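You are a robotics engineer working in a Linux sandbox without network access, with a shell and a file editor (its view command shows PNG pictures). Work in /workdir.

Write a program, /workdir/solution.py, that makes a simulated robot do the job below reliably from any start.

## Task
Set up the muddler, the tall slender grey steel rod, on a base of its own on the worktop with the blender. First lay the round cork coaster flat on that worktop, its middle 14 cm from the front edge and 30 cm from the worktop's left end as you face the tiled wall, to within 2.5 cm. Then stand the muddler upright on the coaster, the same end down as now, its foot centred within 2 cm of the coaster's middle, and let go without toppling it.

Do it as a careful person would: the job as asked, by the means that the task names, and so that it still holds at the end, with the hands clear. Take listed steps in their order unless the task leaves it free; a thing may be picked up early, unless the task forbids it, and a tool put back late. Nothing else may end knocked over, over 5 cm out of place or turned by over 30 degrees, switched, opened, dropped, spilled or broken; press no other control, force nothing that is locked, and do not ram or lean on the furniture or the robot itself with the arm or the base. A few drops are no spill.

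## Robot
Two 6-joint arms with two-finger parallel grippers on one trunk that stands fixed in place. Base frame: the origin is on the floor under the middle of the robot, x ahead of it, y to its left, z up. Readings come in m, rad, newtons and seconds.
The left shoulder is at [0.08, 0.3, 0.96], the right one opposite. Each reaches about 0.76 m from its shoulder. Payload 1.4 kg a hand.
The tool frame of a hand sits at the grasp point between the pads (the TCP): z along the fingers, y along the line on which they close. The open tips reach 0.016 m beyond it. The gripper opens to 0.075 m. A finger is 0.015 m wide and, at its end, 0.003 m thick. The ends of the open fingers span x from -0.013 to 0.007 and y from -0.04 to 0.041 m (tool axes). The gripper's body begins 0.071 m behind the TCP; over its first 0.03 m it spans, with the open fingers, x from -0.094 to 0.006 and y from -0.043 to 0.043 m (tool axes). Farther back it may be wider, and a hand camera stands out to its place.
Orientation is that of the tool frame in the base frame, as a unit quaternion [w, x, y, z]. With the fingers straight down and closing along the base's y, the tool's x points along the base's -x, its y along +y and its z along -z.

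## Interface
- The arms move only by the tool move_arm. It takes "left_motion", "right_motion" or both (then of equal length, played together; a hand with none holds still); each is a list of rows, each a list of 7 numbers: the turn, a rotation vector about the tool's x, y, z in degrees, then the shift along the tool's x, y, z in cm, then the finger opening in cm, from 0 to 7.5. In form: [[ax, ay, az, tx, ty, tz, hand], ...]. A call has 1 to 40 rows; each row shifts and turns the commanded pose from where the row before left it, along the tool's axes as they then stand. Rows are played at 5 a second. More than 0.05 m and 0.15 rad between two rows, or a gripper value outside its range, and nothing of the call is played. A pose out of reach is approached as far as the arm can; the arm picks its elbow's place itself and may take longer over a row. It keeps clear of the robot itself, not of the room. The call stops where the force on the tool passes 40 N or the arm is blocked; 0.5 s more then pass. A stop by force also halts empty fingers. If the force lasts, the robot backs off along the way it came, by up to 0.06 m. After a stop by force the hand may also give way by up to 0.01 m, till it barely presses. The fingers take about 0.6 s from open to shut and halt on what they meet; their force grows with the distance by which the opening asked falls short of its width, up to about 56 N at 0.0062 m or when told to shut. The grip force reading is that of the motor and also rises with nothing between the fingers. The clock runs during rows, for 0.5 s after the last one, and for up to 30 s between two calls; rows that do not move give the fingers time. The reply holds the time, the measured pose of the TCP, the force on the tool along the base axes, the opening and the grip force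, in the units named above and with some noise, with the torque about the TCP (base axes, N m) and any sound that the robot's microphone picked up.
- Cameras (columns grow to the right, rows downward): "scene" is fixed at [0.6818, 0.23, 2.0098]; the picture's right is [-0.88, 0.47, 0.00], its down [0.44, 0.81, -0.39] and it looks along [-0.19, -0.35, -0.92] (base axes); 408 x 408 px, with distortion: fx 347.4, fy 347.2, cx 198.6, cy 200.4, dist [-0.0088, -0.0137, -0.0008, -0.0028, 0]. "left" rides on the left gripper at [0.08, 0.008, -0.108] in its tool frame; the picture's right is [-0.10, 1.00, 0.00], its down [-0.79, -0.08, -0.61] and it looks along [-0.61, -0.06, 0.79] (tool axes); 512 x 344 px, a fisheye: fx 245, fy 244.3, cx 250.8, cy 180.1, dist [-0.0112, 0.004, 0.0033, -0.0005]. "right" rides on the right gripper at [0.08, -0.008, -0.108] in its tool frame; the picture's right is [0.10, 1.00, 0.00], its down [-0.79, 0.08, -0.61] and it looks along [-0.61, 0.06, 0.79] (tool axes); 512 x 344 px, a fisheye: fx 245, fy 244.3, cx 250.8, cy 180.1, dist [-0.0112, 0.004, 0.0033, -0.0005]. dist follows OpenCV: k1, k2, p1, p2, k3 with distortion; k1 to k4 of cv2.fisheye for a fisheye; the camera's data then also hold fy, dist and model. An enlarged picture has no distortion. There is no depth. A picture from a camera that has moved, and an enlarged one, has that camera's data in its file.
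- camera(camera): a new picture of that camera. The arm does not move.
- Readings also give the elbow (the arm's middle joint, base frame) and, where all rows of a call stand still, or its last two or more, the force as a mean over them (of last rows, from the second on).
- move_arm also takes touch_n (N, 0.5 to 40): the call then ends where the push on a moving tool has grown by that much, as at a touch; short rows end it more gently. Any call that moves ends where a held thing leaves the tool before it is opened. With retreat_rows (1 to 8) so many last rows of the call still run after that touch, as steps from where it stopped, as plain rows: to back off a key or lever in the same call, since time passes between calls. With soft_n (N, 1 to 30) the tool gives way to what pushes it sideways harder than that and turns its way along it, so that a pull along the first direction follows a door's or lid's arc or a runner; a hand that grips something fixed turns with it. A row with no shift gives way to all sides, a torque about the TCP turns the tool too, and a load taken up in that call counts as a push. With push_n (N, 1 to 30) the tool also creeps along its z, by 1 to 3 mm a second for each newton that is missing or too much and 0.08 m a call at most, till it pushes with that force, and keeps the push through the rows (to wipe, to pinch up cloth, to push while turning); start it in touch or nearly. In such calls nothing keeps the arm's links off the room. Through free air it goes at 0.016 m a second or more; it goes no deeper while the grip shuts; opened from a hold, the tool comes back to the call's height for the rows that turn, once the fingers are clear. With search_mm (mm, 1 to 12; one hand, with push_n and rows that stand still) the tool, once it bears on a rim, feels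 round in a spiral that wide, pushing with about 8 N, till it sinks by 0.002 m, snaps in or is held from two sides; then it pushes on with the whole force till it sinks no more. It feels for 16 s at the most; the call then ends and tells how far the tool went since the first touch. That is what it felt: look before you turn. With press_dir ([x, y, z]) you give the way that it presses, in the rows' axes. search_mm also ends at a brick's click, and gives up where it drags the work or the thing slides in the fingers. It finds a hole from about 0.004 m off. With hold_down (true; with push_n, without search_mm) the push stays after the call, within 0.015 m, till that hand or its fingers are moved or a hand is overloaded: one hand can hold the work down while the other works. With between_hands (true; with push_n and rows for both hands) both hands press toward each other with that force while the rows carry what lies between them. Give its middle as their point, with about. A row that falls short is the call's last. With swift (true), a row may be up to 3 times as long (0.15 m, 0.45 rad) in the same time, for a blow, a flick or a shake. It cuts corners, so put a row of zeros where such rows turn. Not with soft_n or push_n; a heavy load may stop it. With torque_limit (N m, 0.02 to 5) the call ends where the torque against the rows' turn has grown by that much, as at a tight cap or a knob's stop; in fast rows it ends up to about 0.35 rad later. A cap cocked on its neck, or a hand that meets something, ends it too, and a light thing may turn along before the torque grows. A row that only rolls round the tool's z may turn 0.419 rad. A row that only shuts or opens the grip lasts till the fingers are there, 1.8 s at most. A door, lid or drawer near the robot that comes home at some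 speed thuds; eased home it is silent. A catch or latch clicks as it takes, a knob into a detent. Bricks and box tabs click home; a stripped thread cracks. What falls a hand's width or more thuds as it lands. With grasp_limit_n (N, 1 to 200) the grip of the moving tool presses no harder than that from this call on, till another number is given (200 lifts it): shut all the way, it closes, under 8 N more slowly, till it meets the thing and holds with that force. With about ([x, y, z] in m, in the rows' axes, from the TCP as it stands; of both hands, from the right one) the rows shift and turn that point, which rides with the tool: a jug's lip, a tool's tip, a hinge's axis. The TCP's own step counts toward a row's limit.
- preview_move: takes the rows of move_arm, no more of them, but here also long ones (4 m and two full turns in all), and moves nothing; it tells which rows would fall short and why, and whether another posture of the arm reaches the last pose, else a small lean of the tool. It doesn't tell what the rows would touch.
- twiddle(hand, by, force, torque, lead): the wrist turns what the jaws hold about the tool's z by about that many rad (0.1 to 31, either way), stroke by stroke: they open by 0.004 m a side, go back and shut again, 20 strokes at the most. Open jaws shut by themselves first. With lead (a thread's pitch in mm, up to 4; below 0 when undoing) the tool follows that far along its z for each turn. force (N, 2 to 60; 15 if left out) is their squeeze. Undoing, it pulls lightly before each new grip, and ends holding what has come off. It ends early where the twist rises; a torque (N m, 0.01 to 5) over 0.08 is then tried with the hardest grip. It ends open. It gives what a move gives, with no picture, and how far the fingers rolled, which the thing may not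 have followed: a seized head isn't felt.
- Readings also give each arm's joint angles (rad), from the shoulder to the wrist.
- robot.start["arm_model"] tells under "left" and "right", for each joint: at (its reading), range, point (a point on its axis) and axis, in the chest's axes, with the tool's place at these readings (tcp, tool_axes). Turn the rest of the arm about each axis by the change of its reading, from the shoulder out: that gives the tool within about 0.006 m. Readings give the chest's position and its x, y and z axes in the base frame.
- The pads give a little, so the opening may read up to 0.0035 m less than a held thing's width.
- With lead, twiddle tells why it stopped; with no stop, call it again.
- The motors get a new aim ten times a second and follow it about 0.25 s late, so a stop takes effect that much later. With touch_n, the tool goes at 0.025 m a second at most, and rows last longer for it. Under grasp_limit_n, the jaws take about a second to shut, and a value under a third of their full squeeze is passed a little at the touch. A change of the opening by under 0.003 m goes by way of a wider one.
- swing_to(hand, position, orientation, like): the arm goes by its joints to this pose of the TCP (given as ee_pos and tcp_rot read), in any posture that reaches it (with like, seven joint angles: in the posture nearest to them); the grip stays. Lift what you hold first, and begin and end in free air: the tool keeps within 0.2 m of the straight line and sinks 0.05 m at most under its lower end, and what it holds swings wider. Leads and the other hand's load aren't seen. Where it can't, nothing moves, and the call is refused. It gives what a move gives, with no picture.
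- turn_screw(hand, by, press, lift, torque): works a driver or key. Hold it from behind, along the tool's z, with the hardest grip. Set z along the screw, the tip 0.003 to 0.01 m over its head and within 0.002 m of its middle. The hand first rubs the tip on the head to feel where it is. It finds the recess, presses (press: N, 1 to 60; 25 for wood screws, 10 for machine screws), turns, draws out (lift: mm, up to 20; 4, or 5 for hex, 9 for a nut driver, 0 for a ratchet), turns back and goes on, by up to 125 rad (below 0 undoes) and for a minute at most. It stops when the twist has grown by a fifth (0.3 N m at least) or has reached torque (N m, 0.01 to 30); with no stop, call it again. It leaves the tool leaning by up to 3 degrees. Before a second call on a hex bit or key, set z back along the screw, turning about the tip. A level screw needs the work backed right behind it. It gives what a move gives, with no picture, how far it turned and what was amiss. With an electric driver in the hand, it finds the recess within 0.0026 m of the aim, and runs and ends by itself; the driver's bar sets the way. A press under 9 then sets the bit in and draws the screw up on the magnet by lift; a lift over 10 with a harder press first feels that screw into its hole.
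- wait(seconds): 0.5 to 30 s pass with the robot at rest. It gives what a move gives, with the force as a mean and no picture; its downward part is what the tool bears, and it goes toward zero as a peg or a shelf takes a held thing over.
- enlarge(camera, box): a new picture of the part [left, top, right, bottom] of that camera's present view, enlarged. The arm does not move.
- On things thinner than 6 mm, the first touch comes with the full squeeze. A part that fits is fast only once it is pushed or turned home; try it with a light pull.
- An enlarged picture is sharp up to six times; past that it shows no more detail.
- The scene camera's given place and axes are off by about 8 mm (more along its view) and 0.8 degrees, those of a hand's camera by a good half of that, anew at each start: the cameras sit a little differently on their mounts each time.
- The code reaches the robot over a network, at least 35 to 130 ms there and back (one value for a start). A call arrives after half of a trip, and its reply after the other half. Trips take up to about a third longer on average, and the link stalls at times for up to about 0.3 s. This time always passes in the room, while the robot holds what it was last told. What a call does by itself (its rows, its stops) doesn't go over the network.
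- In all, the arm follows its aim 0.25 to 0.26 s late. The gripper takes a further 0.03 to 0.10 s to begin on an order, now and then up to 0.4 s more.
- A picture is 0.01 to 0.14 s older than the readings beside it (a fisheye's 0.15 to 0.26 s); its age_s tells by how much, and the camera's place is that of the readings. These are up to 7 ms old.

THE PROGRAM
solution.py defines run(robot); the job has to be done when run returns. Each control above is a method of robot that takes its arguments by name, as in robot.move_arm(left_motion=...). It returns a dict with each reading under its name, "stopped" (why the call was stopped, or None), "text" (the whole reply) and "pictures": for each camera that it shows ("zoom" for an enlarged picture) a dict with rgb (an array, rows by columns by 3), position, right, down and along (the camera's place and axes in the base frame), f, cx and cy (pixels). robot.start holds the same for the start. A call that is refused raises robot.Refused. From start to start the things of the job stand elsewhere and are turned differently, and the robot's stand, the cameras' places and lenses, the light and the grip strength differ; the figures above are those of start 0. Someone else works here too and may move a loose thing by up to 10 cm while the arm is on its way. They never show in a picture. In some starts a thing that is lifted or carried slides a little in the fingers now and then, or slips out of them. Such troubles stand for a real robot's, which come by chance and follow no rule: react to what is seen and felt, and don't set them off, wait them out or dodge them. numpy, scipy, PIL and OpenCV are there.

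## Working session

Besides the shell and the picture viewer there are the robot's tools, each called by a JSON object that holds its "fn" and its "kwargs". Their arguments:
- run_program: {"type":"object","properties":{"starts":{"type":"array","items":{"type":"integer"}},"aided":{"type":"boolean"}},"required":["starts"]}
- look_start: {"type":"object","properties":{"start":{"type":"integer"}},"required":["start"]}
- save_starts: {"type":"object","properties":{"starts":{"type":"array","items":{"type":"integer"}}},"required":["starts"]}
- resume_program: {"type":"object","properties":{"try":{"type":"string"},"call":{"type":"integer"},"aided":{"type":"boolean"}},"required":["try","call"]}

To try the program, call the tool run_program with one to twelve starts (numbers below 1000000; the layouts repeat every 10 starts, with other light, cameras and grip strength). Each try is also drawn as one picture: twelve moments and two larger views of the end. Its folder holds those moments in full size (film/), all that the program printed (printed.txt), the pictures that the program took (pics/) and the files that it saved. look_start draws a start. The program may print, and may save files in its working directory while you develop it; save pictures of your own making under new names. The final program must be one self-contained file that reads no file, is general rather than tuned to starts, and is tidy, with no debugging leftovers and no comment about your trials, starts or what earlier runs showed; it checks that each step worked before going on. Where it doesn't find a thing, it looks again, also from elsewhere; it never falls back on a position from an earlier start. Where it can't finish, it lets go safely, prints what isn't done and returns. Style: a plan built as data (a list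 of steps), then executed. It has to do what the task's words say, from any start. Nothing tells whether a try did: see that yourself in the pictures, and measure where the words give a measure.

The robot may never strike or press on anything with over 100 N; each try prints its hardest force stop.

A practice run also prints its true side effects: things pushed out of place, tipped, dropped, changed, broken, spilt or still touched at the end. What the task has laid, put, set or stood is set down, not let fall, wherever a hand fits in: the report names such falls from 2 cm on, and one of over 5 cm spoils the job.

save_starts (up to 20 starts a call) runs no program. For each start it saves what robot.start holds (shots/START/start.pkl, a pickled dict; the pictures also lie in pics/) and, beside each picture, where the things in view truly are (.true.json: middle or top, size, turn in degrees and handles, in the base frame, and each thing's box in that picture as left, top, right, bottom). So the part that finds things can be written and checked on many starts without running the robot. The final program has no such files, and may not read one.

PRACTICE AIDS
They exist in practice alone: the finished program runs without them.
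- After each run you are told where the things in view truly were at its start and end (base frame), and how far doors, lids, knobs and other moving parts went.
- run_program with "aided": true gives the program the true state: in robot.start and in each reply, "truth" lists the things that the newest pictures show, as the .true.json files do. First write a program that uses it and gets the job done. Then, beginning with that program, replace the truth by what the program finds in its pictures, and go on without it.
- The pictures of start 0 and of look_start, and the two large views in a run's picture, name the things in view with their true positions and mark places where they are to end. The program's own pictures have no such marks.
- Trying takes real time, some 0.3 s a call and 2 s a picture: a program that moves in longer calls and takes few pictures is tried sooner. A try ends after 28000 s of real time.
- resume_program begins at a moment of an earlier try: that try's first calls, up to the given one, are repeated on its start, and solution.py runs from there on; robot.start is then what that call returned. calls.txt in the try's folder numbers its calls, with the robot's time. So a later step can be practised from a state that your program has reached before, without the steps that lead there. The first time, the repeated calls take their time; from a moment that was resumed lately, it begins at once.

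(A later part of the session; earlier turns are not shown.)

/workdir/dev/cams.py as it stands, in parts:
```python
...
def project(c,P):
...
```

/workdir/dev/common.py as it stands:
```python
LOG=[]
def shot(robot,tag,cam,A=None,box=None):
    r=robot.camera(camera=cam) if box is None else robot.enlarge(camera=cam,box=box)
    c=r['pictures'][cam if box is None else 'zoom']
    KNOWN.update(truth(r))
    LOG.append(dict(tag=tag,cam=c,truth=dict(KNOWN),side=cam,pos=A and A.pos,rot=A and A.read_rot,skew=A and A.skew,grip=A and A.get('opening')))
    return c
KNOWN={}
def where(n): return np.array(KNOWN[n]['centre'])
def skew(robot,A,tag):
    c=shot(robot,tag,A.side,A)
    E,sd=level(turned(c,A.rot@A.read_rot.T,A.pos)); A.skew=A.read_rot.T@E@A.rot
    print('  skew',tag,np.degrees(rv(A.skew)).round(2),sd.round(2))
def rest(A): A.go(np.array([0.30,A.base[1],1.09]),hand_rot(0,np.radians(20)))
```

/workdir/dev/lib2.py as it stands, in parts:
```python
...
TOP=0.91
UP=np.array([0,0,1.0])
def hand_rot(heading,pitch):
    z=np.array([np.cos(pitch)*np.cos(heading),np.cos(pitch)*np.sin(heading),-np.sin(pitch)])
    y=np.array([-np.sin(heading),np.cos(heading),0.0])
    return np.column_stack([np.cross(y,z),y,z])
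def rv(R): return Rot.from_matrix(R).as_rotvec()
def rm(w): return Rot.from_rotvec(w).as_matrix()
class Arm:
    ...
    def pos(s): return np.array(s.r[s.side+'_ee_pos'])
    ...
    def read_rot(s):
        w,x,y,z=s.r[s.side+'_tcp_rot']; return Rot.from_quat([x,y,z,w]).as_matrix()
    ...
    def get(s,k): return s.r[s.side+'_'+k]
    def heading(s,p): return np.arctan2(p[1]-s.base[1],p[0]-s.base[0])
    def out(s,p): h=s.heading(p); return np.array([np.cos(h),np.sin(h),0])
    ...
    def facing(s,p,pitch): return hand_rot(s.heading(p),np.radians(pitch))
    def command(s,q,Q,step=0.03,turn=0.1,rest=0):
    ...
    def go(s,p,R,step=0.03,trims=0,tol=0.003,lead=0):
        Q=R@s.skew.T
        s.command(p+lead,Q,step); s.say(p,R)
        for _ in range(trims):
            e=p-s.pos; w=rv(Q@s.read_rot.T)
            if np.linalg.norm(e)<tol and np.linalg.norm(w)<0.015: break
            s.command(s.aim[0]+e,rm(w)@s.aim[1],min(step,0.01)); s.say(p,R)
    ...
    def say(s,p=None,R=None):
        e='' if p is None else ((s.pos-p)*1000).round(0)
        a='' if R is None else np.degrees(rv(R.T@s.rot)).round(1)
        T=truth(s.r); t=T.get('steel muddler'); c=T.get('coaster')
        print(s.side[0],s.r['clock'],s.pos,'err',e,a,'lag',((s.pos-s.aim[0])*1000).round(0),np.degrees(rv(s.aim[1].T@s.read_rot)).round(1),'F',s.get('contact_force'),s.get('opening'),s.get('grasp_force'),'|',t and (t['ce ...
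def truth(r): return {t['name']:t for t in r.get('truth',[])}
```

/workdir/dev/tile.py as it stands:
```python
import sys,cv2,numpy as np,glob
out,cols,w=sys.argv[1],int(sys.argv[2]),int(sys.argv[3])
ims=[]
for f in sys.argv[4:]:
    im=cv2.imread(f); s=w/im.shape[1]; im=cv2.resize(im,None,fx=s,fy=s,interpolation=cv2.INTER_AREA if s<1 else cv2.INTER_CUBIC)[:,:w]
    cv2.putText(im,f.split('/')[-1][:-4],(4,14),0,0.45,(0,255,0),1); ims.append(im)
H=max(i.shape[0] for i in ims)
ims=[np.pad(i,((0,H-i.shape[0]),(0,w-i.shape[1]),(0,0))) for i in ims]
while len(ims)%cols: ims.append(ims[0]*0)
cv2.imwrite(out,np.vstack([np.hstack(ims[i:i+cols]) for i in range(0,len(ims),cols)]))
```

```bash
cd /workdir; grep RESULT runs/007_start3/printed.txt; cd runs/007_start3/pics; python3 ../../../dev/tile.py ../../../dev/a.png 3 512 $(ls *_right.png | tail -2) *zoom.png
```

```text
RESULT 0 57 0 0.018 0.008 hand [ 11. -36.  -1.] coaster [ 4. -6.  0.] [-3.5, 3.0, 4.3]
RESULT 0 57 0 0.018 0.002 hand [ 12. -34.  -1.] coaster [ 1. -2.  0.] [-2.6, 3.9, 5.4]
RESULT 0 57 0 0.008 0.004 hand [  9. -38.  -1.] coaster [ 1. -5.  0.] [-5.7, 4.9, 1.8]
RESULT 0 70 0 0.018 0.004 hand [ 10. -27.  -1.] coaster [ 2. -2.  0.] [-3.3, 3.7, 7.8]
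RESULT 0 85 0 0.018 0.004 hand [  1. -24.  -0.] coaster [  2. -20.   0.] [-3.5, 4.8, 6.2]
RESULT 3 57 0 0.018 0.004 hand [ 10. -34.  -0.] coaster [ 1. -2.  0.] [-3.6, 5.1, 4.6]
RESULT 3 65 20 0.018 0.004 hand [  9. -30.  -0.] coaster [ 1. -3.  0.] [-2.3, 4.3, 3.4]
RESULT 3 65 -20 0.018 0.004 hand [ 18. -41.  -0.] coaster [ 1. -1.  0.] [-2.1, 2.5, 6.8]
RESULT 0 50 0 0.018 0.004 hand [ 11. -36.  -1.] coaster [ 1. -3.  0.] [-1.7, 2.9, 4.2]
RESULT 0 57 0 0.04 0.004 hand [ 16. -27.  -1.] coaster [ 2. -2.  0.] [-1.6, 5.2, 9.6]
```

View /workdir/dev/a.png

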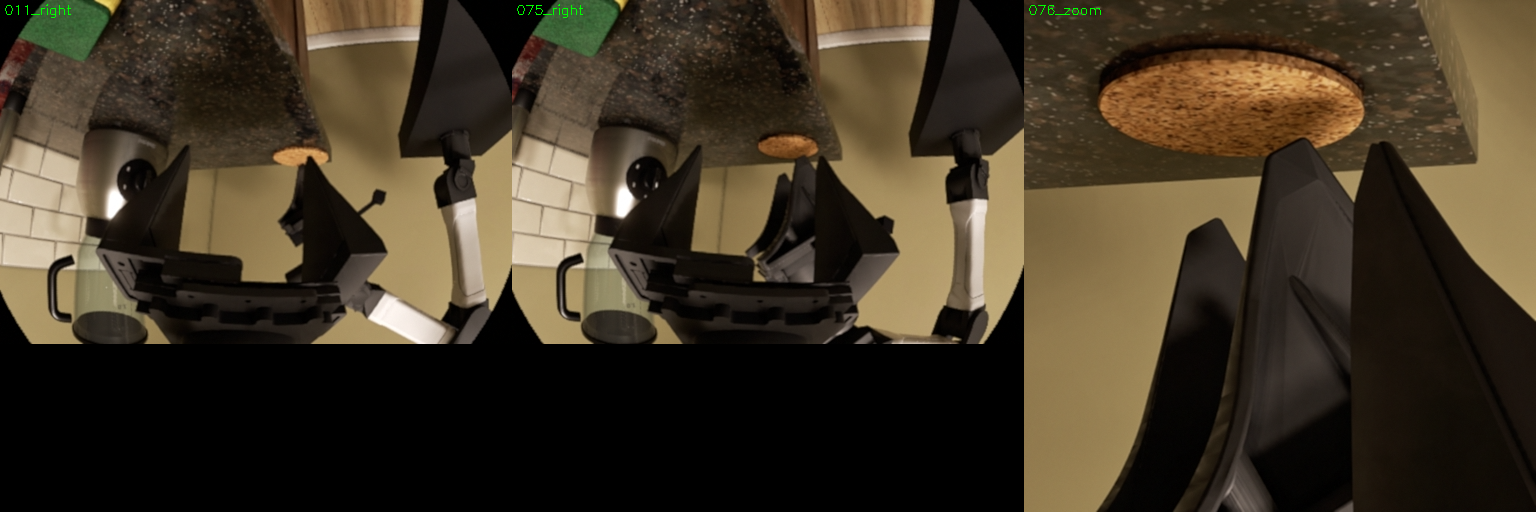

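```bash
cd /workdir; cat > dev/e5.py <<'E'
def run(robot):
    KNOWN.update(truth(robot.start))
    L,R=Arm(robot,'left'),Arm(robot,'right')
    for A in (L,):
        if A.pos[2]<0.99: A.go(np.array([*A.pos[:2],0.995]),A.rot)
        rest(A); skew(robot,A,'rest_'+A.side)
    shot(robot,'scene0','scene')
    w=np.array(KNOWN['left back bar worktop']['top']); goal=np.array([w[0]-0.17,w[1],0.913])
    A=L
    now=lambda: np.array(truth(A.r)['coaster']['centre'])
    for pitch,pn in ((57,0),(57,4),(75,0),(80,0)):
        c=now(); A.grip=0
        p=c+[-0.012,0.015,0.018]
        Q=A.facing(p,pitch)
        A.go(p+UP*0.03,Q); A.go(p-UP*(0.018 if not pn else 0),Q,step=0.008)
        if pn:
            dn=[float(a) for a in A.read_rot.T@-UP]
            A.r=robot.move_arm(left_motion=[[0,0,0,0,0,0,0]]*8,push_n=pn,press_dir=dn); A.say()
        p0,c0=A.pos,now()
        if pn:
            A.r=robot.move_arm(left_motion=[[0,0,0,*map(float,A.aim[1].T@[0.1,-0.6,0]),0]]*6,push_n=pn,press_dir=dn); A.aim=(A.aim[0]+[0.006,-0.036,-0.015],A.aim[1])
        else: A.command(A.aim[0]+[0.005,-0.035,0],A.aim[1],0.006)
        A.say()
        print('RESULT',pitch,pn,'hand',((A.pos-p0)*1000).round(0),'coaster',((now()-c0)*1000).round(0),A.get('contact_force'))
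        A.command(A.pos,A.read_rot,0.01); A.go(A.pos+UP*0.04,Q)
        A.aim=(A.pos,A.read_rot)
    c=now(); A.grip=7.5
    h=np.radians(-50); d=np.array([np.cos(h),np.sin(h),0]); Q=hand_rot(h,np.radians(55))
    way=(goal-c)/np.linalg.norm(goal-c)
    p=c-d*0.042-way*0.015+UP*0.014
    A.go(p+UP*0.04,Q,trims=1); shot(robot,'hover','left',A)
    for k in range(6): A.command(p+UP*(0.015-0.005*k),Q@A.skew.T,0.006); A.say()
    shot(robot,'down','left',A)
    q=goal-d*0.042+UP*0.014; p0=A.aim[0]; q[2]=p0[2]
    for k in range(1,7):
        A.command(p0+(q-p0)*k/6,A.aim[1],0.008); A.say()
        print('RESULT push',(now()-A.pos).round(3),A.get('contact_force'))
    shot(robot,'pushed','left',A)
    A.go(A.pos-d*0.015+UP*0.04,Q)
    print('RESULT end',now()-goal)
E
cat dev/lib2.py dev/cams.py dev/common.py dev/e5.py > solution.py
```

```text
(no output)
```

{"fn": "run_program", "kwargs": {"starts": [1,2], "aided": true}}

```text
start 1: the program ran to its end; ended at 53 s after 43 calls; force stops 1, the hardest at 40 N; side effects: none; picture: runs/008_start1/film.png
truly, at the start (base frame, m): coaster middle [0.448, 0.203, 0.913], turned 39.0 degrees; left back bar worktop top [0.688, 0.027, 0.91], turned -90.0 degrees; steel muddler middle [0.643, -0.172, 1.012], turned -110.0 degrees; sponge middle [0.49, -0.13, 0.926]; blender speed dial middle [0.619, 0.104, 0.995], turned to 0.0 degrees (shut 0.0, open 120.0)
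truly, at the end (base frame, m): coaster middle [0.503, 0.133, 0.913], turned 41.0 degrees; left back bar worktop top [0.688, 0.027, 0.91], turned -90.0 degrees; steel muddler middle [0.643, -0.172, 1.012], turned -110.0 degrees; blender speed dial middle [0.619, 0.104, 0.995], turned to 0.0 degrees (shut 0.0, open 120.0); blender middle [0.71, 0.12, 0.985], turned -80.0 degrees; sponge middle [0.49, -0.13, 0.926]; blender jug middle [0.714, 0.095, 1.163], turned -80.0 degrees; blender lid middle [0.71, 0.12, 1.272], turned -80.0 degrees; blender cord middle [0.899, 0.224, 0.93]
truly, parts that move: blender speed dial turns from 0 (shut) to 120 (open) degrees: 0 at the start, 0 to 0 on the way, 0 at the end; back bar cupboard door turns from 0 (shut) to 94 (open) degrees: 0 at the start, 0 to 0 on the way, 0 at the end
.9432] err   lag [ 0. -0.  1.] [ 0.1 -0.2  0.1] F [-3.7, 1.1, 1.5] 0.0748 0.1 | ([0.643, -0.172, 1.012], 0, 0.91) [0.496, 0.144]
l 40.4 [0.4661 0.1915 0.9382] err   lag [-0.  1.  1.] [ 0.1 -0.2 -0. ] F [0.8, -0.4, 2.5] 0.0748 0.1 | ([0.643, -0.172, 1.012], 0, 0.91) [0.496, 0.144]
l 41.2 [0.4669 0.1914 0.9345] err   lag [1. 0. 2.] [ 0.1 -0.3  0.1] F [0.9, 0.0, 3.4] 0.0748 0.0 | ([0.643, -0.172, 1.012], 0, 0.91) [0.496, 0.144]
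l 41.9 [0.467  0.1914 0.9342] err   lag [1. 0. 7.] [ 0.1 -0.3  0.1] F [1.1, 0.0, 6.5] 0.0751 0.0 | ([0.643, -0.172, 1.012], 0, 0.91) [0.496, 0.144]
l 42.7 [0.4667 0.1912 0.9337] err   lag [ 0.  0. 12.] [-0.2 -0.4  0.1] F [1.8, 0.6, 8.7] 0.075 0.1 | ([0.643, -0.172, 1.012], 0, 0.91) [0.496, 0.144]
l 43.4 [0.4666 0.1912 0.9333] err   lag [ 0.  0. 16.] [-0.3 -0.6  0.3] F [-0.1, 1.2, 9.9] 0.0741 0.0 | ([0.643, -0.172, 1.012], 0, 0.91) [0.496, 0.144]
l 44.7 [0.4673 0.1856 0.9323] err   lag [-3. 17. 15.] [-1.9  0.8 -0.9] F [-9.0, 7.6, 9.3] 0.0746 0.0 | ([0.643, -0.172, 1.012], 0, 0.91) [0.496, 0.144]
RESULT push [ 0.029 -0.042 -0.019] [-9.0, 7.6, 9.3]
l 45.8 [0.4673 0.1824 0.9329] err   lag [-7. 35. 16.] [-3.   3.9 -0.9] F [-8.2, 12.8, 11.0] 0.0745 0.0 | ([0.643, -0.172, 1.012], 0, 0.91) [0.496, 0.144]
RESULT push [ 0.029 -0.038 -0.02 ] [-8.2, 12.8, 11.0]
!! stopped in row 3 (left hand): the force on the tool passed its limit at 40 N (the readings are from after the stop); the commanded pose is now the measured one []
l 47.2 [0.4713 0.1708 0.9357] err   lag [0. 0. 0.] [0. 0. 0.] F [1.6, -0.6, 1.3] 0.0748 0.1 | ([0.643, -0.172, 1.012], 0, 0.91) [0.501, 0.139]
RESULT push [ 0.03  -0.032 -0.023] [1.6, -0.6, 1.3]
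l 49.6 [0.4725 0.1469 0.9365] err   lag [-10.  44.  19.] [-4.2  5.5  0.1] F [-9.2, 12.9, 11.4] 0.0741 0.1 | ([0.643, -0.172, 1.012], 0, 0.91) [0.503, 0.135]
RESULT push [ 0.031 -0.012 -0.023] [-9.2, 12.9, 11.4]
l 50.7 [0.4747 0.1351 0.9367] err   lag [-12.  54.  20.] [-5.2  7.7  0.1] F [-10.7, 16.0, 11.6] 0.0741 0.0 | ([0.643, -0.172, 1.012], 0, 0.91) [0.503, 0.134]
RESULT push [ 0.028 -0.001 -0.024] [-10.7, 16.0, 11.6]
l 51.9 [0.4756 0.1302 0.9374] err   lag [-15.  71.  20.] [-6.6 10.8  1. ] F [-9.3, 16.6, 13.5] 0.074 0.2 | ([0.643, -0.172, 1.012], 0, 0.91) [0.503, 0.134]
RESULT push [ 0.027  0.004 -0.024] [-9.3, 16.6, 13.5]
l 53.3 [0.4669 0.1422 0.9741] err [ 1.  1. -3.] [-0.2  0.2 -0.2] lag [ 1.  1. -3.] [-0.2  0.2 -0.2] F [5.8, -2.0, 0.9] 0.075 0.0 | ([0.643, -0.172, 1.012], 0, 0.91) [0.503, 0.133]
RESULT end [-0.015  0.106  0.   ]

start 2: the program ran to its end; ended at 54 s after 43 calls; force stops 1, the hardest at 40 N; side effects: none; picture: runs/008_start2/film.png
truly, at the start (base frame, m): coaster middle [0.448, 0.124, 0.913], turned 1.0 degrees; left back bar worktop top [0.688, -0.073, 0.91], turned -90.0 degrees; steel muddler middle [0.615, -0.331, 1.012], turned 26.0 degrees; sponge middle [0.49, -0.23, 0.926]; blender speed dial middle [0.619, 0.004, 0.995], turned to 0.0 degrees (shut 0.0, open 120.0); blender middle [0.71, 0.02, 0.985], turned -80.0 degrees
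truly, at the end (base frame, m): coaster middle [0.529, -0.061, 0.913], turned 0.0 degrees; left back bar worktop top [0.688, -0.073, 0.91], turned -90.0 degrees; steel muddler middle [0.615, -0.331, 1.012], turned 26.0 degrees; blender speed dial middle [0.619, 0.004, 0.995], turned to 0.0 degrees (shut 0.0, open 120.0); sponge middle [0.49, -0.23, 0.926]; blender middle [0.71, 0.02, 0.985], turned -80.0 degrees; blender jug middle [0.714, -0.005, 1.163], turned -80.0 degrees; blender lid middle [0.71, 0.02, 1.272], turned -80.0 degrees; dish soap middle [0.87, -0.23, 1.022], turned -90.0 degrees; blender cord middle [0.899, 0.124, 0.93]; back bar cupboard door middle [0.427, -0.048, 0.515], turned to 0.0 degrees (shut 0.0, open 94.0)
truly, parts that move: blender speed dial turns from 0 (shut) to 120 (open) degrees: 0 at the start, 0 to 0 on the way, 0 at the end; back bar cupboard door turns from 0 (shut) to 94 (open) degrees: 0 at the start, 0 to 0 on the way, 0 at the end
6 [0.4293 0.1559 0.9456] err   lag [ 3. -1.  4.] [ 0.1  0.1 -0.3] F [1.1, -0.9, 1.8] 0.075 0.1 | ([0.615, -0.331, 1.012], 0, 0.91) [0.458, 0.11]
l 40.4 [0.4283 0.1563 0.9394] err   lag [ 2. -0.  2.] [ 0.1  0.1 -0.3] F [-0.7, 0.4, 1.6] 0.075 0.1 | ([0.615, -0.331, 1.012], 0, 0.91) [0.458, 0.11]
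l 41.1 [0.4287 0.1564 0.9341] err   lag [ 2. -0.  2.] [ 0.1  0.1 -0.3] F [1.5, -0.3, 1.6] 0.075 0.0 | ([0.615, -0.331, 1.012], 0, 0.91) [0.458, 0.11]
l 41.9 [0.4286 0.1561 0.93  ] err   lag [ 2. -0.  3.] [ 0.1  0.1 -0.3] F [-2.7, 0.1, 1.6] 0.075 0.0 | ([0.615, -0.331, 1.012], 0, 0.91) [0.458, 0.11]
l 42.6 [0.4286 0.1559 0.9298] err   lag [ 2. -1.  8.] [ 0.1 -0.1 -0.2] F [1.6, 0.1, 6.2] 0.0749 0.0 | ([0.615, -0.331, 1.012], 0, 0.91) [0.458, 0.11]
l 43.4 [0.4286 0.1561 0.9292] err   lag [ 2. -0. 12.] [-0.  -0.3 -0.1] F [0.9, 0.4, 9.1] 0.0747 0.1 | ([0.615, -0.331, 1.012], 0, 0.91) [0.458, 0.11]
!! stopped in row 5 (left hand): the force on the tool passed its limit at 40 N (the readings are from after the stop); the commanded pose is now the measured one []
l 45.1 [0.4395 0.137  0.9303] err   lag [0. 0. 0.] [0. 0. 0.] F [-0.3, -0.1, 0.3] 0.075 0.1 | ([0.615, -0.331, 1.012], 0, 0.91) [0.468, 0.103]
RESULT push [ 0.029 -0.034 -0.017] [-0.3, -0.1, 0.3]
l 47.1 [0.4509 0.096  0.9308] err   lag [ 3.  5. 14.] [-1.2 -1.4  0.2] F [-5.0, 5.7, 4.6] 0.0749 0.1 | ([0.615, -0.331, 1.012], 0, 0.91) [0.48, 0.072]
RESULT push [ 0.029 -0.024 -0.018] [-5.0, 5.7, 4.6]
l 48.6 [0.4612 0.0661 0.9312] err   lag [ 3.  8. 14.] [-1.3 -1.1  0.2] F [-4.9, 6.0, 4.3] 0.0749 0.1 | ([0.615, -0.331, 1.012], 0, 0.91) [0.491, 0.043]
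RESULT push [ 0.03  -0.023 -0.018] [-4.9, 6.0, 4.3]
l 50.2 [0.4736 0.0307 0.9316] err   lag [ 4.  6. 15.] [-1.3 -1.3  0.2] F [-3.6, 5.0, 3.9] 0.0749 0.0 | ([0.615, -0.331, 1.012], 0, 0.91) [0.504, 0.007]
RESULT push [ 0.03  -0.024 -0.019] [-3.6, 5.0, 3.9]
l 51.7 [ 0.4856 -0.0021  0.9322] err   lag [ 5.  6. 15.] [-1.1 -1.4  0.2] F [-8.3, 8.2, 1.2] 0.0749 0.0 | ([0.615, -0.331, 1.012], 0, 0.91) [0.516, -0.025]
RESULT push [ 0.03  -0.023 -0.019] [-8.3, 8.2, 1.2]
l 53.3 [ 0.4979 -0.0377  0.9326] err   lag [ 7.  3. 16.] [-1.  -2.2  0.3] F [-4.1, 6.4, 2.5] 0.0749 0.0 | ([0.615, -0.331, 1.012], 0, 0.91) [0.529, -0.061]
RESULT push [ 0.031 -0.023 -0.02 ] [-4.1, 6.4, 2.5]
l 54.3 [ 0.4872 -0.0277  0.9634] err [-1. -1. -9.] [-0.1  0.9 -0.3] lag [-1. -1. -9.] [-0.1  0.9 -0.3] F [-3.0, 1.3, -3.9] 0.075 0.1 | ([0.615, -0.331, 1.012], 0, 0.91) [0.529, -0.061]
RESULT end [0.011 0.012 0.   ]
```

```bash
cd /workdir; for s in 1 2; do grep 'RESULT [0-9]\|skew' runs/008_start$s/printed.txt; done;  python3 dev/tile.py dev/a.png 3 512 $(ls runs/008_start1/pics/*_left.png | tail -3) $(ls runs/008_start2/pics/*_left.png | tail -3)
```

```text
  skew rest_left [-0.97  3.16 -4.88] [0.09 0.15 0.31]
RESULT 57 0 hand [  8. -22.  -0.] coaster [  9. -16.   0.] [-0.8, 3.7, 7.5]
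RESULT 57 4 hand [ 10. -26.  -0.] coaster [ 12. -18.   0.] [-4.4, 3.7, 4.2]
RESULT 75 0 hand [  4. -16.  -0.] coaster [  5. -10.   0.] [-5.1, 4.9, 6.6]
RESULT 80 0 hand [  2. -15.  -0.] coaster [ 4. -9.  0.] [-5.3, 5.2, 6.0]
  skew rest_left [ 0.12  0.97 -0.38] [0.09 0.15 0.34]
RESULT 57 0 hand [  9. -27.  -0.] coaster [ 1. -4.  0.] [-4.7, 4.0, 3.4]
RESULT 57 4 hand [ 10. -27.  -0.] coaster [ 4. -5.  0.] [-3.3, 3.1, 4.3]
RESULT 75 0 hand [  5. -18.   0.] coaster [ 0. -2.  0.] [-3.2, 5.8, 7.9]
RESULT 80 0 hand [  3. -19.   0.] coaster [ 0. -2.  0.] [-6.5, 6.8, 4.0]
```

View /workdir/dev/a.png

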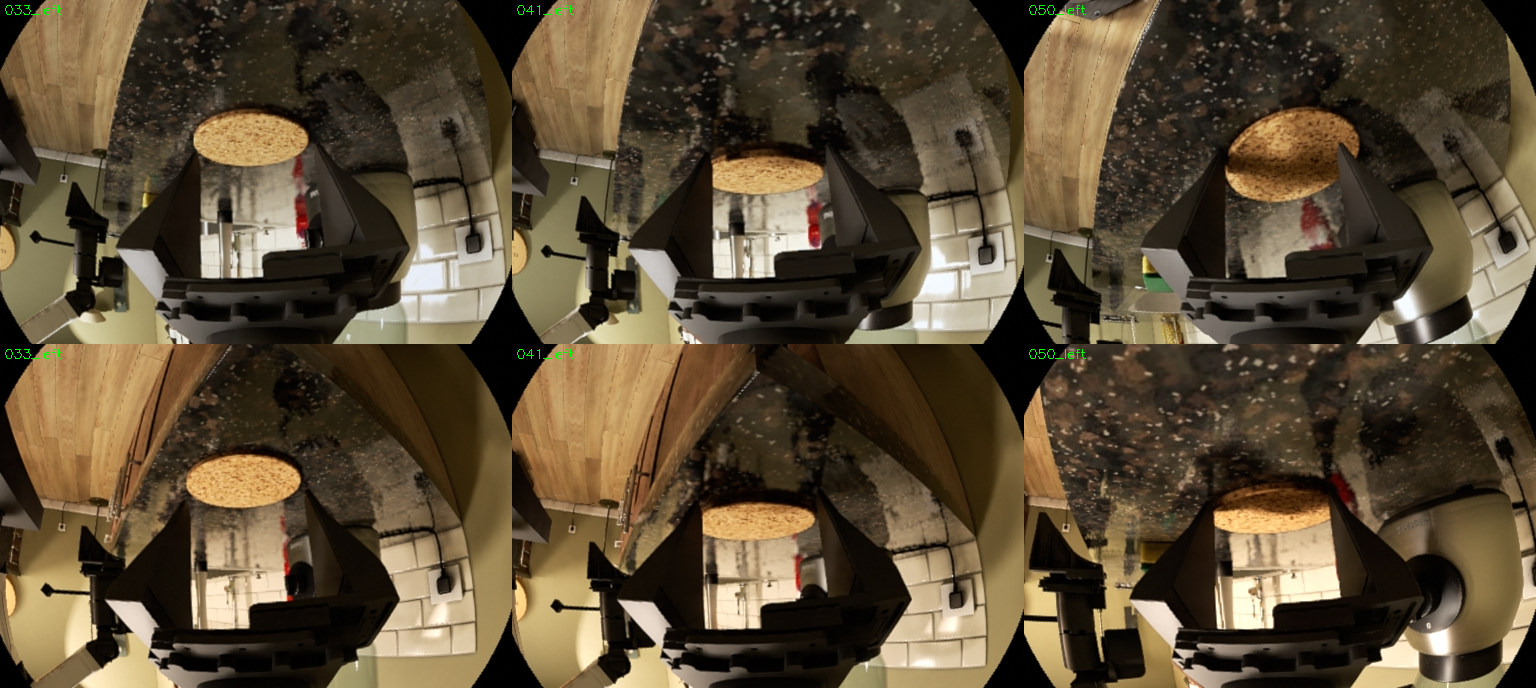

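```bash
cd /workdir; cat > dev/e6.py <<'E'
def flat(h): return np.array([np.cos(h),np.sin(h),0])
def stretch(A,p,R):
    W=p-0.044*R[:,0]-0.167*R[:,2]; o=A.out(W); z=R[:,2]
    d=o*(z@o)+UP*z[2]; d/=np.linalg.norm(d)
    return np.linalg.norm(W-0.0737*d-(A.base+0.02*o+UP*0.96))
def feel(A,floor):
    stalls=0; moved=False
    while A.aim[0][2]>floor:
        z=A.pos[2]; A.command(A.aim[0]-UP*0.004,A.aim[1]); A.say()
        if z-A.pos[2]>0.0015: moved=True; stalls=0
        else:
            stalls+=1
            if stalls==1: z1=A.pos[2]
            if stalls>=(2 if moved else 4): return z1
def skim(A,pts,R):
    Q=R@A.skew.T; lead=A.aim[0]-A.pos
    zs=[];fs=[]
    for p in pts:
        A.command(p+lead,rm(0.5*rv(Q@A.read_rot.T))@A.aim[1],0.005); A.say(p,R)
        lead=np.clip(lead+(p-A.pos)*[0.6,0.6,0.8],[-0.02,-0.02,-0.008],0.02)
        zs.append(round((A.pos[2]-p[2])*1000,1)); fs.append(A.get('contact_force')[2])
    print('RESULT z',np.array(zs),'\nRESULT Fz',np.array(fs))
def line(a,b,s):
    n=int(np.ceil(np.linalg.norm(b-a)/s)); return [a+(b-a)*(i+1)/n for i in range(n)]
def stroke(robot,A,shift,h,side,pitch=50):
    now=lambda: np.array(truth(A.r).get('coaster',KNOWN['coaster'])['centre'])
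    d=flat(h); R=hand_rot(h,np.radians(pitch)); A.grip=7.5
    c=now(); goal=c+shift
    A.go(c-d*0.02+UP*0.08,R); skew(robot,A,'hover')
    c=now(); A.go(c-d*0.006+UP*0.04,R,trims=1)
    top=feel(A,0.90); print('RESULT top',top)
    shot(robot,'touch',A.side,A)
    c=now(); shift=(goal-c)
    seat=(c-d*(0.042 if side>0 else -0.030))*[1,1,0]+UP*(top-0.003); start=seat-side*d*0.025
    print('RESULT stretch',stretch(A,start,R),stretch(A,seat+shift,R))
    A.go(A.pos+UP*0.02,R,step=0.01)
    A.go(start+UP*0.016,R,step=0.015)
    skim(A,[start+UP*0.007,start+UP*0.002,start]+line(start,seat,0.009)+line(seat,seat+shift,0.018)+[seat+shift],R)
    shot(robot,'pushed',A.side,A)
    print('RESULT seat',np.array([(now()-A.pos)@d,(now()-A.pos)@np.cross(UP,d)]).round(3))
    A.go(A.pos-side*d*0.008+UP*0.06,R,step=0.012)
    print('RESULT end',A.side,side,((now()-goal)*1000).round(0))
def run(robot):
    try: job(robot)
    finally: pickle.dump(LOG,open('log.pkl','wb'))
def job(robot):
    KNOWN.update(truth(robot.start))
    L,R=Arm(robot,'left'),Arm(robot,'right')
    for A in (L,R):
        if A.pos[2]<0.99: A.go(np.array([*A.pos[:2],0.995]),A.rot)
        rest(A); skew(robot,A,'rest_'+A.side)
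    sc=shot(robot,'scene0','scene')
    for x0,x1 in ((0.26,0.56),(0.54,0.84)):
        for y0,y1 in ((-0.40,0.02),(0.0,0.42)):
            px=project(sc,np.array([[x,y,TOP] for x in (x0,x1) for y in (y0,y1)]))
            lo,hi=np.clip(px.min(0),0,408),np.clip(px.max(0),0,408)
            shot(robot,'tile','scene',box=[int(a) for a in (*lo,*hi)])
    w=np.array(KNOWN['left back bar worktop']['top']); goal=np.array([w[0]-0.17,w[1],0.913])
    shift=goal-where('coaster'); way=np.arctan2(shift[1],shift[0])
    stroke(robot,L,shift,way+np.clip(np.radians(-45)-way,-0.3,0.3),1)
    rest(L); shot(robot,'scene','scene')
    h=R.heading(goal)
    stroke(robot,R,-0.03*flat(h+0.3),h,-1)
    rest(R); shot(robot,'scene','scene')
E
cat dev/lib2.py dev/cams.py dev/common.py dev/e6.py > solution.py
```

```text
(no output)
```

{"fn": "run_program", "kwargs": {"starts": [1,3,4], "aided": true}}

```text
start 1: the program ran to its end; ended at 78 s after 75 calls; force stops 0; side effects: none; picture: runs/009_start1/film.png
truly, at the start (base frame, m): coaster middle [0.448, 0.203, 0.913], turned 39.0 degrees; left back bar worktop top [0.688, 0.027, 0.91], turned -90.0 degrees; steel muddler middle [0.643, -0.172, 1.012], turned -110.0 degrees; sponge middle [0.49, -0.13, 0.926]; blender speed dial middle [0.619, 0.104, 0.995], turned to 0.0 degrees (shut 0.0, open 120.0)
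truly, at the end (base frame, m): coaster middle [0.514, 0.084, 0.913], turned 34.0 degrees; left back bar worktop top [0.688, 0.027, 0.91], turned -90.0 degrees; steel muddler middle [0.643, -0.172, 1.012], turned -110.0 degrees; sponge middle [0.49, -0.13, 0.926]; blender speed dial middle [0.619, 0.104, 0.995], turned to 0.0 degrees (shut 0.0, open 120.0)
truly, parts that move: blender speed dial turns from 0 (shut) to 120 (open) degrees: 0 at the start, 0 to 0 on the way, 0 at the end; back bar cupboard door turns from 0 (shut) to 94 (open) degrees: 0 at the start, 0 to 0 on the way, 0 at the end
ed; short by 0.003 m and 0.0 rad)']
r 67.3 [0.5197 0.0979 0.9489] err [ 17. -45.  16.] [-0.7 -1.9 -0.2] lag [0. 0. 0.] [0. 0. 0.] F [-3.0, -2.8, 0.4] 0.0751 0.1 | ([0.643, -0.172, 1.012], 0, 0.91) [0.514, 0.086]
!! None ['right hand out of reach, approached as far as the arm can: row 2 (row 2: the arm is stretched; short by 0.005 m and 0.0 rad)']
r 68.3 [0.5183 0.1011 0.9484] err [ 28. -56.  16.] [-0.7 -2.1 -0.1] lag [0. 0. 0.] [0. 0. 0.] F [-2.1, -2.0, -1.0] 0.0751 0.1 | ([0.643, -0.172, 1.012], 0, 0.91) [0.514, 0.086]
!! None ['right hand out of reach, approached as far as the arm can: row 4 (row 4: the arm is stretched; short by 0.006 m and 0.0 rad)']
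r 69.7 [0.5087 0.1126 0.9426] err [ 30. -57.  10.] [-0.9 -1.8 -0.2] lag [0. 0. 0.] [0. 0. 0.] F [-2.3, -3.5, 0.9] 0.0751 0.1 | ([0.643, -0.172, 1.012], 0, 0.91) [0.514, 0.086]
!! None ['right hand out of reach, approached as far as the arm can: row 4 (row 4: the arm is stretched; short by 0.006 m and 0.0 rad)']
r 71.0 [0.4992 0.1229 0.9399] err [ 33. -60.   7.] [-0.9 -1.7 -0.3] lag [0. 0. 0.] [0. 0. 0.] F [0.7, -0.5, 0.9] 0.0751 0.1 | ([0.643, -0.172, 1.012], 0, 0.91) [0.514, 0.086]
!! None ['right hand out of reach, approached as far as the arm can: row 4 (row 4: the arm is stretched; short by 0.006 m and 0.0 rad)']
r 72.4 [0.4908 0.1322 0.9399] err [ 37. -64.   7.] [-0.6 -2.1 -0.2] lag [0. 0. 0.] [0. 0. 0.] F [-1.8, -3.3, 0.5] 0.0751 0.0 | ([0.643, -0.172, 1.012], 0, 0.91) [0.514, 0.086]
!! None ['right hand out of reach, approached as far as the arm can: row 3 (row 3: the arm is stretched; short by 0.006 m and 0.0 rad)']
r 73.6 [0.4841 0.1413 0.9383] err [ 30. -55.   6.] [-1.  -2.4 -0.2] lag [0. 0. 0.] [0. 0. 0.] F [0.9, -0.1, 0.4] 0.0751 0.0 | ([0.643, -0.172, 1.012], 0, 0.91) [0.514, 0.086]
RESULT z [ 7.9 12.4 16.8 20.8 24.2 16.7 11.2  3.7 16.5 16.  10.2  7.5  7.5  5.9] 
RESULT Fz [-0.5 -1.2 -1.1 -0.4 -0.6 -0.1  0.5 -0.8  0.4 -1.   0.9  0.9  0.5  0.4]
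RESULT seat [-0.008 -0.062]
!! None ['right hand out of reach, approached as far as the arm can: row 1 (row 1: the arm is stretched; short by 0.009 m and 0.0 rad)']
r 74.4 [0.4825 0.1398 0.9326] err [ -8.  -6. -66.] [-0.8 -1.4 -0.4] lag [0. 0. 0.] [0. 0. 0.] F [0.9, -0.8, 0.4] 0.0751 0.0 | ([0.643, -0.172, 1.012], 0, 0.91) [0.514, 0.086]
RESULT end right -1 [ 84. -93.   0.]
r 78.4 [ 0.2993 -0.2993  1.0895] err [-1.  1. -1.] [ 0.4 -0.3  0.3] lag [-1.  1. -1.] [ 0.4 -0.3  0.3] F [0.7, 3.2, 1.3] 0.0751 0.0 | ([0.643, -0.172, 1.012], 0, 0.91) [0.514, 0.084]

start 3: the program ran to its end; ended at 84 s after 77 calls; force stops 0; side effects: none; picture: runs/009_start3/film.png
truly, at the start (base frame, m): coaster middle [0.377, 0.234, 0.913], turned 180.0 degrees; left back bar worktop top [0.638, -0.023, 0.91], turned -90.0 degrees; steel muddler middle [0.683, -0.154, 1.012], turned 130.0 degrees; sponge middle [0.44, -0.18, 0.926]; blender speed dial middle [0.569, 0.054, 0.995], turned to 0.0 degrees (shut 0.0, open 120.0); blender middle [0.66, 0.07, 0.985], turned -80.0 degrees; blender jug middle [0.664, 0.045, 1.163], turned -80.0 degrees
truly, at the end (base frame, m): coaster middle [0.399, 0.174, 0.913], turned 180.0 degrees; left back bar worktop top [0.638, -0.023, 0.91], turned -90.0 degrees; steel muddler middle [0.683, -0.154, 1.012], turned 130.0 degrees; sponge middle [0.44, -0.18, 0.926]; blender speed dial middle [0.569, 0.054, 0.995], turned to 0.0 degrees (shut 0.0, open 120.0); blender jug middle [0.664, 0.045, 1.163], turned -80.0 degrees; blender middle [0.66, 0.07, 0.985], turned -80.0 degrees
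truly, parts that move: blender speed dial turns from 0 (shut) to 120 (open) degrees: 0 at the start, 0 to 0 on the way, 0 at the end; back bar cupboard door turns from 0 (shut) to 94 (open) degrees: 0 at the start, 0 to 0 on the way, 0 at the end
he arm can: row 1 (row 1: the arm is stretched; short by 0.003 m and 0.0 rad)']
r 72.8 [0.425  0.1929 0.9387] err [-6. -2.  7.] [-0.   0.3 -0.5] lag [0. 0. 0.] [0. 0. 0.] F [-2.6, -1.5, 1.8] 0.0751 0.0 | ([0.683, -0.154, 1.012], 0, 0.91) [0.406, 0.178]
!! None ['right hand out of reach, approached as far as the arm can: row 1 (row 1: the arm is stretched; short by 0.003 m and 0.0 rad)']
r 73.5 [0.4257 0.1944 0.9362] err [ 7. -9.  4.] [-0.   0.2 -0.5] lag [0. 0. 0.] [0. 0. 0.] F [-2.1, -1.5, 0.3] 0.0751 0.1 | ([0.683, -0.154, 1.012], 0, 0.91) [0.406, 0.178]
!! None ['right hand out of reach, approached as far as the arm can: row 1 (row 1: the arm is stretched; short by 0.003 m and 0.0 rad)']
r 74.3 [0.4255 0.1949 0.9363] err [ 19. -16.   4.] [ 0.   0.1 -0.5] lag [0. 0. 0.] [0. 0. 0.] F [-0.6, -1.6, 1.6] 0.0751 0.1 | ([0.683, -0.154, 1.012], 0, 0.91) [0.406, 0.178]
!! None ['right hand out of reach, approached as far as the arm can: row 2 (row 2: the arm is stretched; short by 0.004 m and 0.0 rad)']
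r 75.3 [0.4239 0.1971 0.9339] err [ 29. -22.   2.] [-0.2 -0.  -0.6] lag [0. 0. 0.] [0. 0. 0.] F [-0.7, -0.3, 1.1] 0.0751 0.0 | ([0.683, -0.154, 1.012], 0, 0.91) [0.406, 0.178]
!! None ['right hand out of reach, approached as far as the arm can: row 4 (row 4: the arm is stretched; short by 0.005 m and 0.0 rad)']
r 76.8 [0.4186 0.2017 0.9327] err [ 36. -26.   1.] [ 1.  -0.6 -0.8] lag [0. 0. 0.] [0. 0. 0.] F [-0.1, -2.2, 1.7] 0.0751 0.0 | ([0.683, -0.154, 1.012], 0, 0.91) [0.405, 0.179]
!! None ['right hand out of reach, approached as far as the arm can: row 6 (row 6: the arm is stretched; short by 0.006 m and 0.0 rad)']
r 78.5 [0.3985 0.2175 0.9333] err [ 15. -10.   1.] [ 0.  -1.1 -0.4] lag [0. 0. 0.] [0. 0. 0.] F [-0.2, -2.4, 1.5] 0.0751 0.0 | ([0.683, -0.154, 1.012], 0, 0.91) [0.402, 0.182]
RESULT z [ 3.1  9.  10.1  9.8  7.3  6.8  4.3  4.4  2.   0.8  1.4] 
RESULT Fz [0.6 2.  1.2 2.5 0.9 1.8 0.3 1.6 1.1 1.7 1.5]
RESULT seat [-0.017 -0.031]
!! None ['right hand out of reach, approached as far as the arm can: row 1 (row 1: the arm is stretched; short by 0.008 m and 0.0 rad)']
r 79.5 [0.3985 0.2175 0.9335] err [ -7.  -4. -60.] [ 0.  -1.1 -0.4] lag [0. 0. 0.] [0. 0. 0.] F [-0.1, -0.4, 0.7] 0.0751 0.0 | ([0.683, -0.154, 1.012], 0, 0.91) [0.401, 0.182]
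RESULT end right -1 [ 43. -29.   0.]
r 84.0 [ 0.2987 -0.2965  1.0915] err [-1.  4.  1.] [ 0.3  0.8 -0.5] lag [-1.  4.  1.] [ 0.3  0.8 -0.6] F [-0.2, 4.1, 2.3] 0.0751 0.1 | ([0.683, -0.154, 1.012], 0, 0.91) [0.399, 0.174]

start 4: the program ran to its end; ended at 94 s after 84 calls; force stops 0; side effects: none; picture: runs/009_start4/film.png
truly, at the start (base frame, m): coaster middle [0.489, 0.075, 0.913], turned 91.0 degrees; left back bar worktop top [0.688, -0.123, 0.91], turned -90.0 degrees; steel muddler middle [0.642, -0.353, 1.012], turned -130.0 degrees; sponge middle [0.49, -0.28, 0.926]; blender speed dial middle [0.619, -0.046, 0.995], turned to 0.0 degrees (shut 0.0, open 120.0); back bar cupboard door middle [0.427, -0.098, 0.515], turned to 0.0 degrees (shut 0.0, open 94.0)
truly, at the end (base frame, m): coaster middle [0.495, -0.1, 0.913], turned 104.0 degrees; left back bar worktop top [0.688, -0.123, 0.91], turned -90.0 degrees; steel muddler middle [0.642, -0.353, 1.012], turned -130.0 degrees; sponge middle [0.49, -0.28, 0.926]; blender speed dial middle [0.619, -0.046, 0.995], turned to 0.0 degrees (shut 0.0, open 120.0)
truly, parts that move: blender speed dial turns from 0 (shut) to 120 (open) degrees: 0 at the start, 0 to 0 on the way, 0 at the end; back bar cupboard door turns from 0 (shut) to 94 (open) degrees: 0 at the start, 0 to 0 on the way, 0 at the end
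0748 0.0 | ([0.642, -0.353, 1.012], 0, 0.91) [0.514, -0.113]
r 75.9 [ 0.5316 -0.0693  0.9351] err [-6. -0.  3.] [-0.3  0.8 -0.1] lag [ 2. -4.  5.] [ 0.4 -0.8 -0.1] F [-4.7, -3.5, -1.4] 0.075 0.0 | ([0.642, -0.353, 1.012], 0, 0.91) [0.499, -0.102]
r 77.3 [ 0.5293 -0.051   0.9322] err [-3.  1.  0.] [-0.4  0.7 -0.1] lag [ 2. -3.  5.] [ 0.2 -0.5 -0.1] F [-6.4, -3.8, -1.8] 0.075 0.0 | ([0.642, -0.353, 1.012], 0, 0.91) [0.496, -0.1]
r 78.7 [ 0.5238 -0.0348  0.9312] err [-3.  0. -1.] [-0.4  0.6  0.2] lag [ 0. -3.  4.] [-0.  -0.2  0.1] F [-2.9, -2.6, -0.2] 0.075 0.0 | ([0.642, -0.353, 1.012], 0, 0.91) [0.495, -0.1]
r 80.1 [ 0.5206 -0.0179  0.9314] err [-1.  0. -0.] [-0.3  0.3 -0.1] lag [ 1. -3.  4.] [-0.2 -0.2 -0.1] F [-3.8, -3.2, -0.4] 0.075 0.0 | ([0.642, -0.353, 1.012], 0, 0.91) [0.495, -0.1]
r 81.5 [ 0.5162 -0.0007  0.9319] err [1. 0. 0.] [-0.4  0.1 -0.1] lag [ 1. -3.  4.] [-0.4 -0.2 -0.2] F [-4.8, -3.4, -0.9] 0.075 0.0 | ([0.642, -0.353, 1.012], 0, 0.91) [0.495, -0.1]
r 82.9 [0.5105 0.016  0.9321] err [ 0. -0.  0.] [-0.2 -0.2  0.2] lag [ 2. -3.  4.] [-0.5 -0.5  0.1] F [-7.3, -6.9, -2.4] 0.075 0.0 | ([0.642, -0.353, 1.012], 0, 0.91) [0.495, -0.1]
r 84.3 [0.5041 0.0331 0.9315] err [-0. -0. -0.] [-0.  -0.  -0.1] lag [ 1. -3.  4.] [-0.4 -0.4 -0.1] F [-5.6, -5.6, -1.5] 0.075 0.0 | ([0.642, -0.353, 1.012], 0, 0.91) [0.495, -0.1]
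r 85.7 [0.5    0.0509 0.9321] err [1. 1. 0.] [-0.1  0.1  0.3] lag [ 2. -2.  4.] [-0.5 -0.3  0.2] F [-4.7, -5.4, -2.4] 0.075 0.1 | ([0.642, -0.353, 1.012], 0, 0.91) [0.495, -0.1]
r 87.1 [0.4934 0.0673 0.9319] err [-0.  0.  0.] [-0.1  0.1  0. ] lag [ 2. -3.  4.] [-0.5 -0.3  0.1] F [-3.3, -5.0, -1.6] 0.075 0.1 | ([0.642, -0.353, 1.012], 0, 0.91) [0.495, -0.1]
r 87.9 [0.4933 0.0674 0.932 ] err [-0.  0.  0.] [-0.1 -0.   0. ] lag [ 2. -2.  5.] [-0.5 -0.4  0.1] F [-1.5, -3.1, -0.4] 0.075 0.1 | ([0.642, -0.353, 1.012], 0, 0.91) [0.495, -0.1]
RESULT z [ 4.9 -0.6 -0.6 -1.6 -1.5 -1.6 -1.3  3.3  0.4 -0.6 -0.4  0.1  0.3 -0.3  0.3  0.1  0.2] 
RESULT Fz [ 3.   2.9 -0.3  1.7  1.   1.2  0.3 -1.4 -1.8 -0.2 -0.4 -0.9 -2.4 -1.5 -2.4 -1.6 -0.4]
RESULT seat [-0.059 -0.157]
r 90.2 [0.5016 0.0704 0.9983] err [1. 0. 6.] [-0.  -0.4  0.3] lag [1. 0. 6.] [-0.  -0.4  0.3] F [-8.7, -8.5, -3.7] 0.075 0.0 | ([0.642, -0.353, 1.012], 0, 0.91) [0.495, -0.1]
RESULT end right -1 [  30. -156.    0.]
r 93.8 [ 0.3027 -0.3014  1.0947] err [ 3. -1.  5.] [ 0.3 -0.8  0.2] lag [ 3. -1.  5.] [ 0.3 -0.8  0.2] F [0.7, 0.8, 1.1] 0.075 0.1 | ([0.642, -0.353, 1.012], 0, 0.91) [0.495, -0.1]
```

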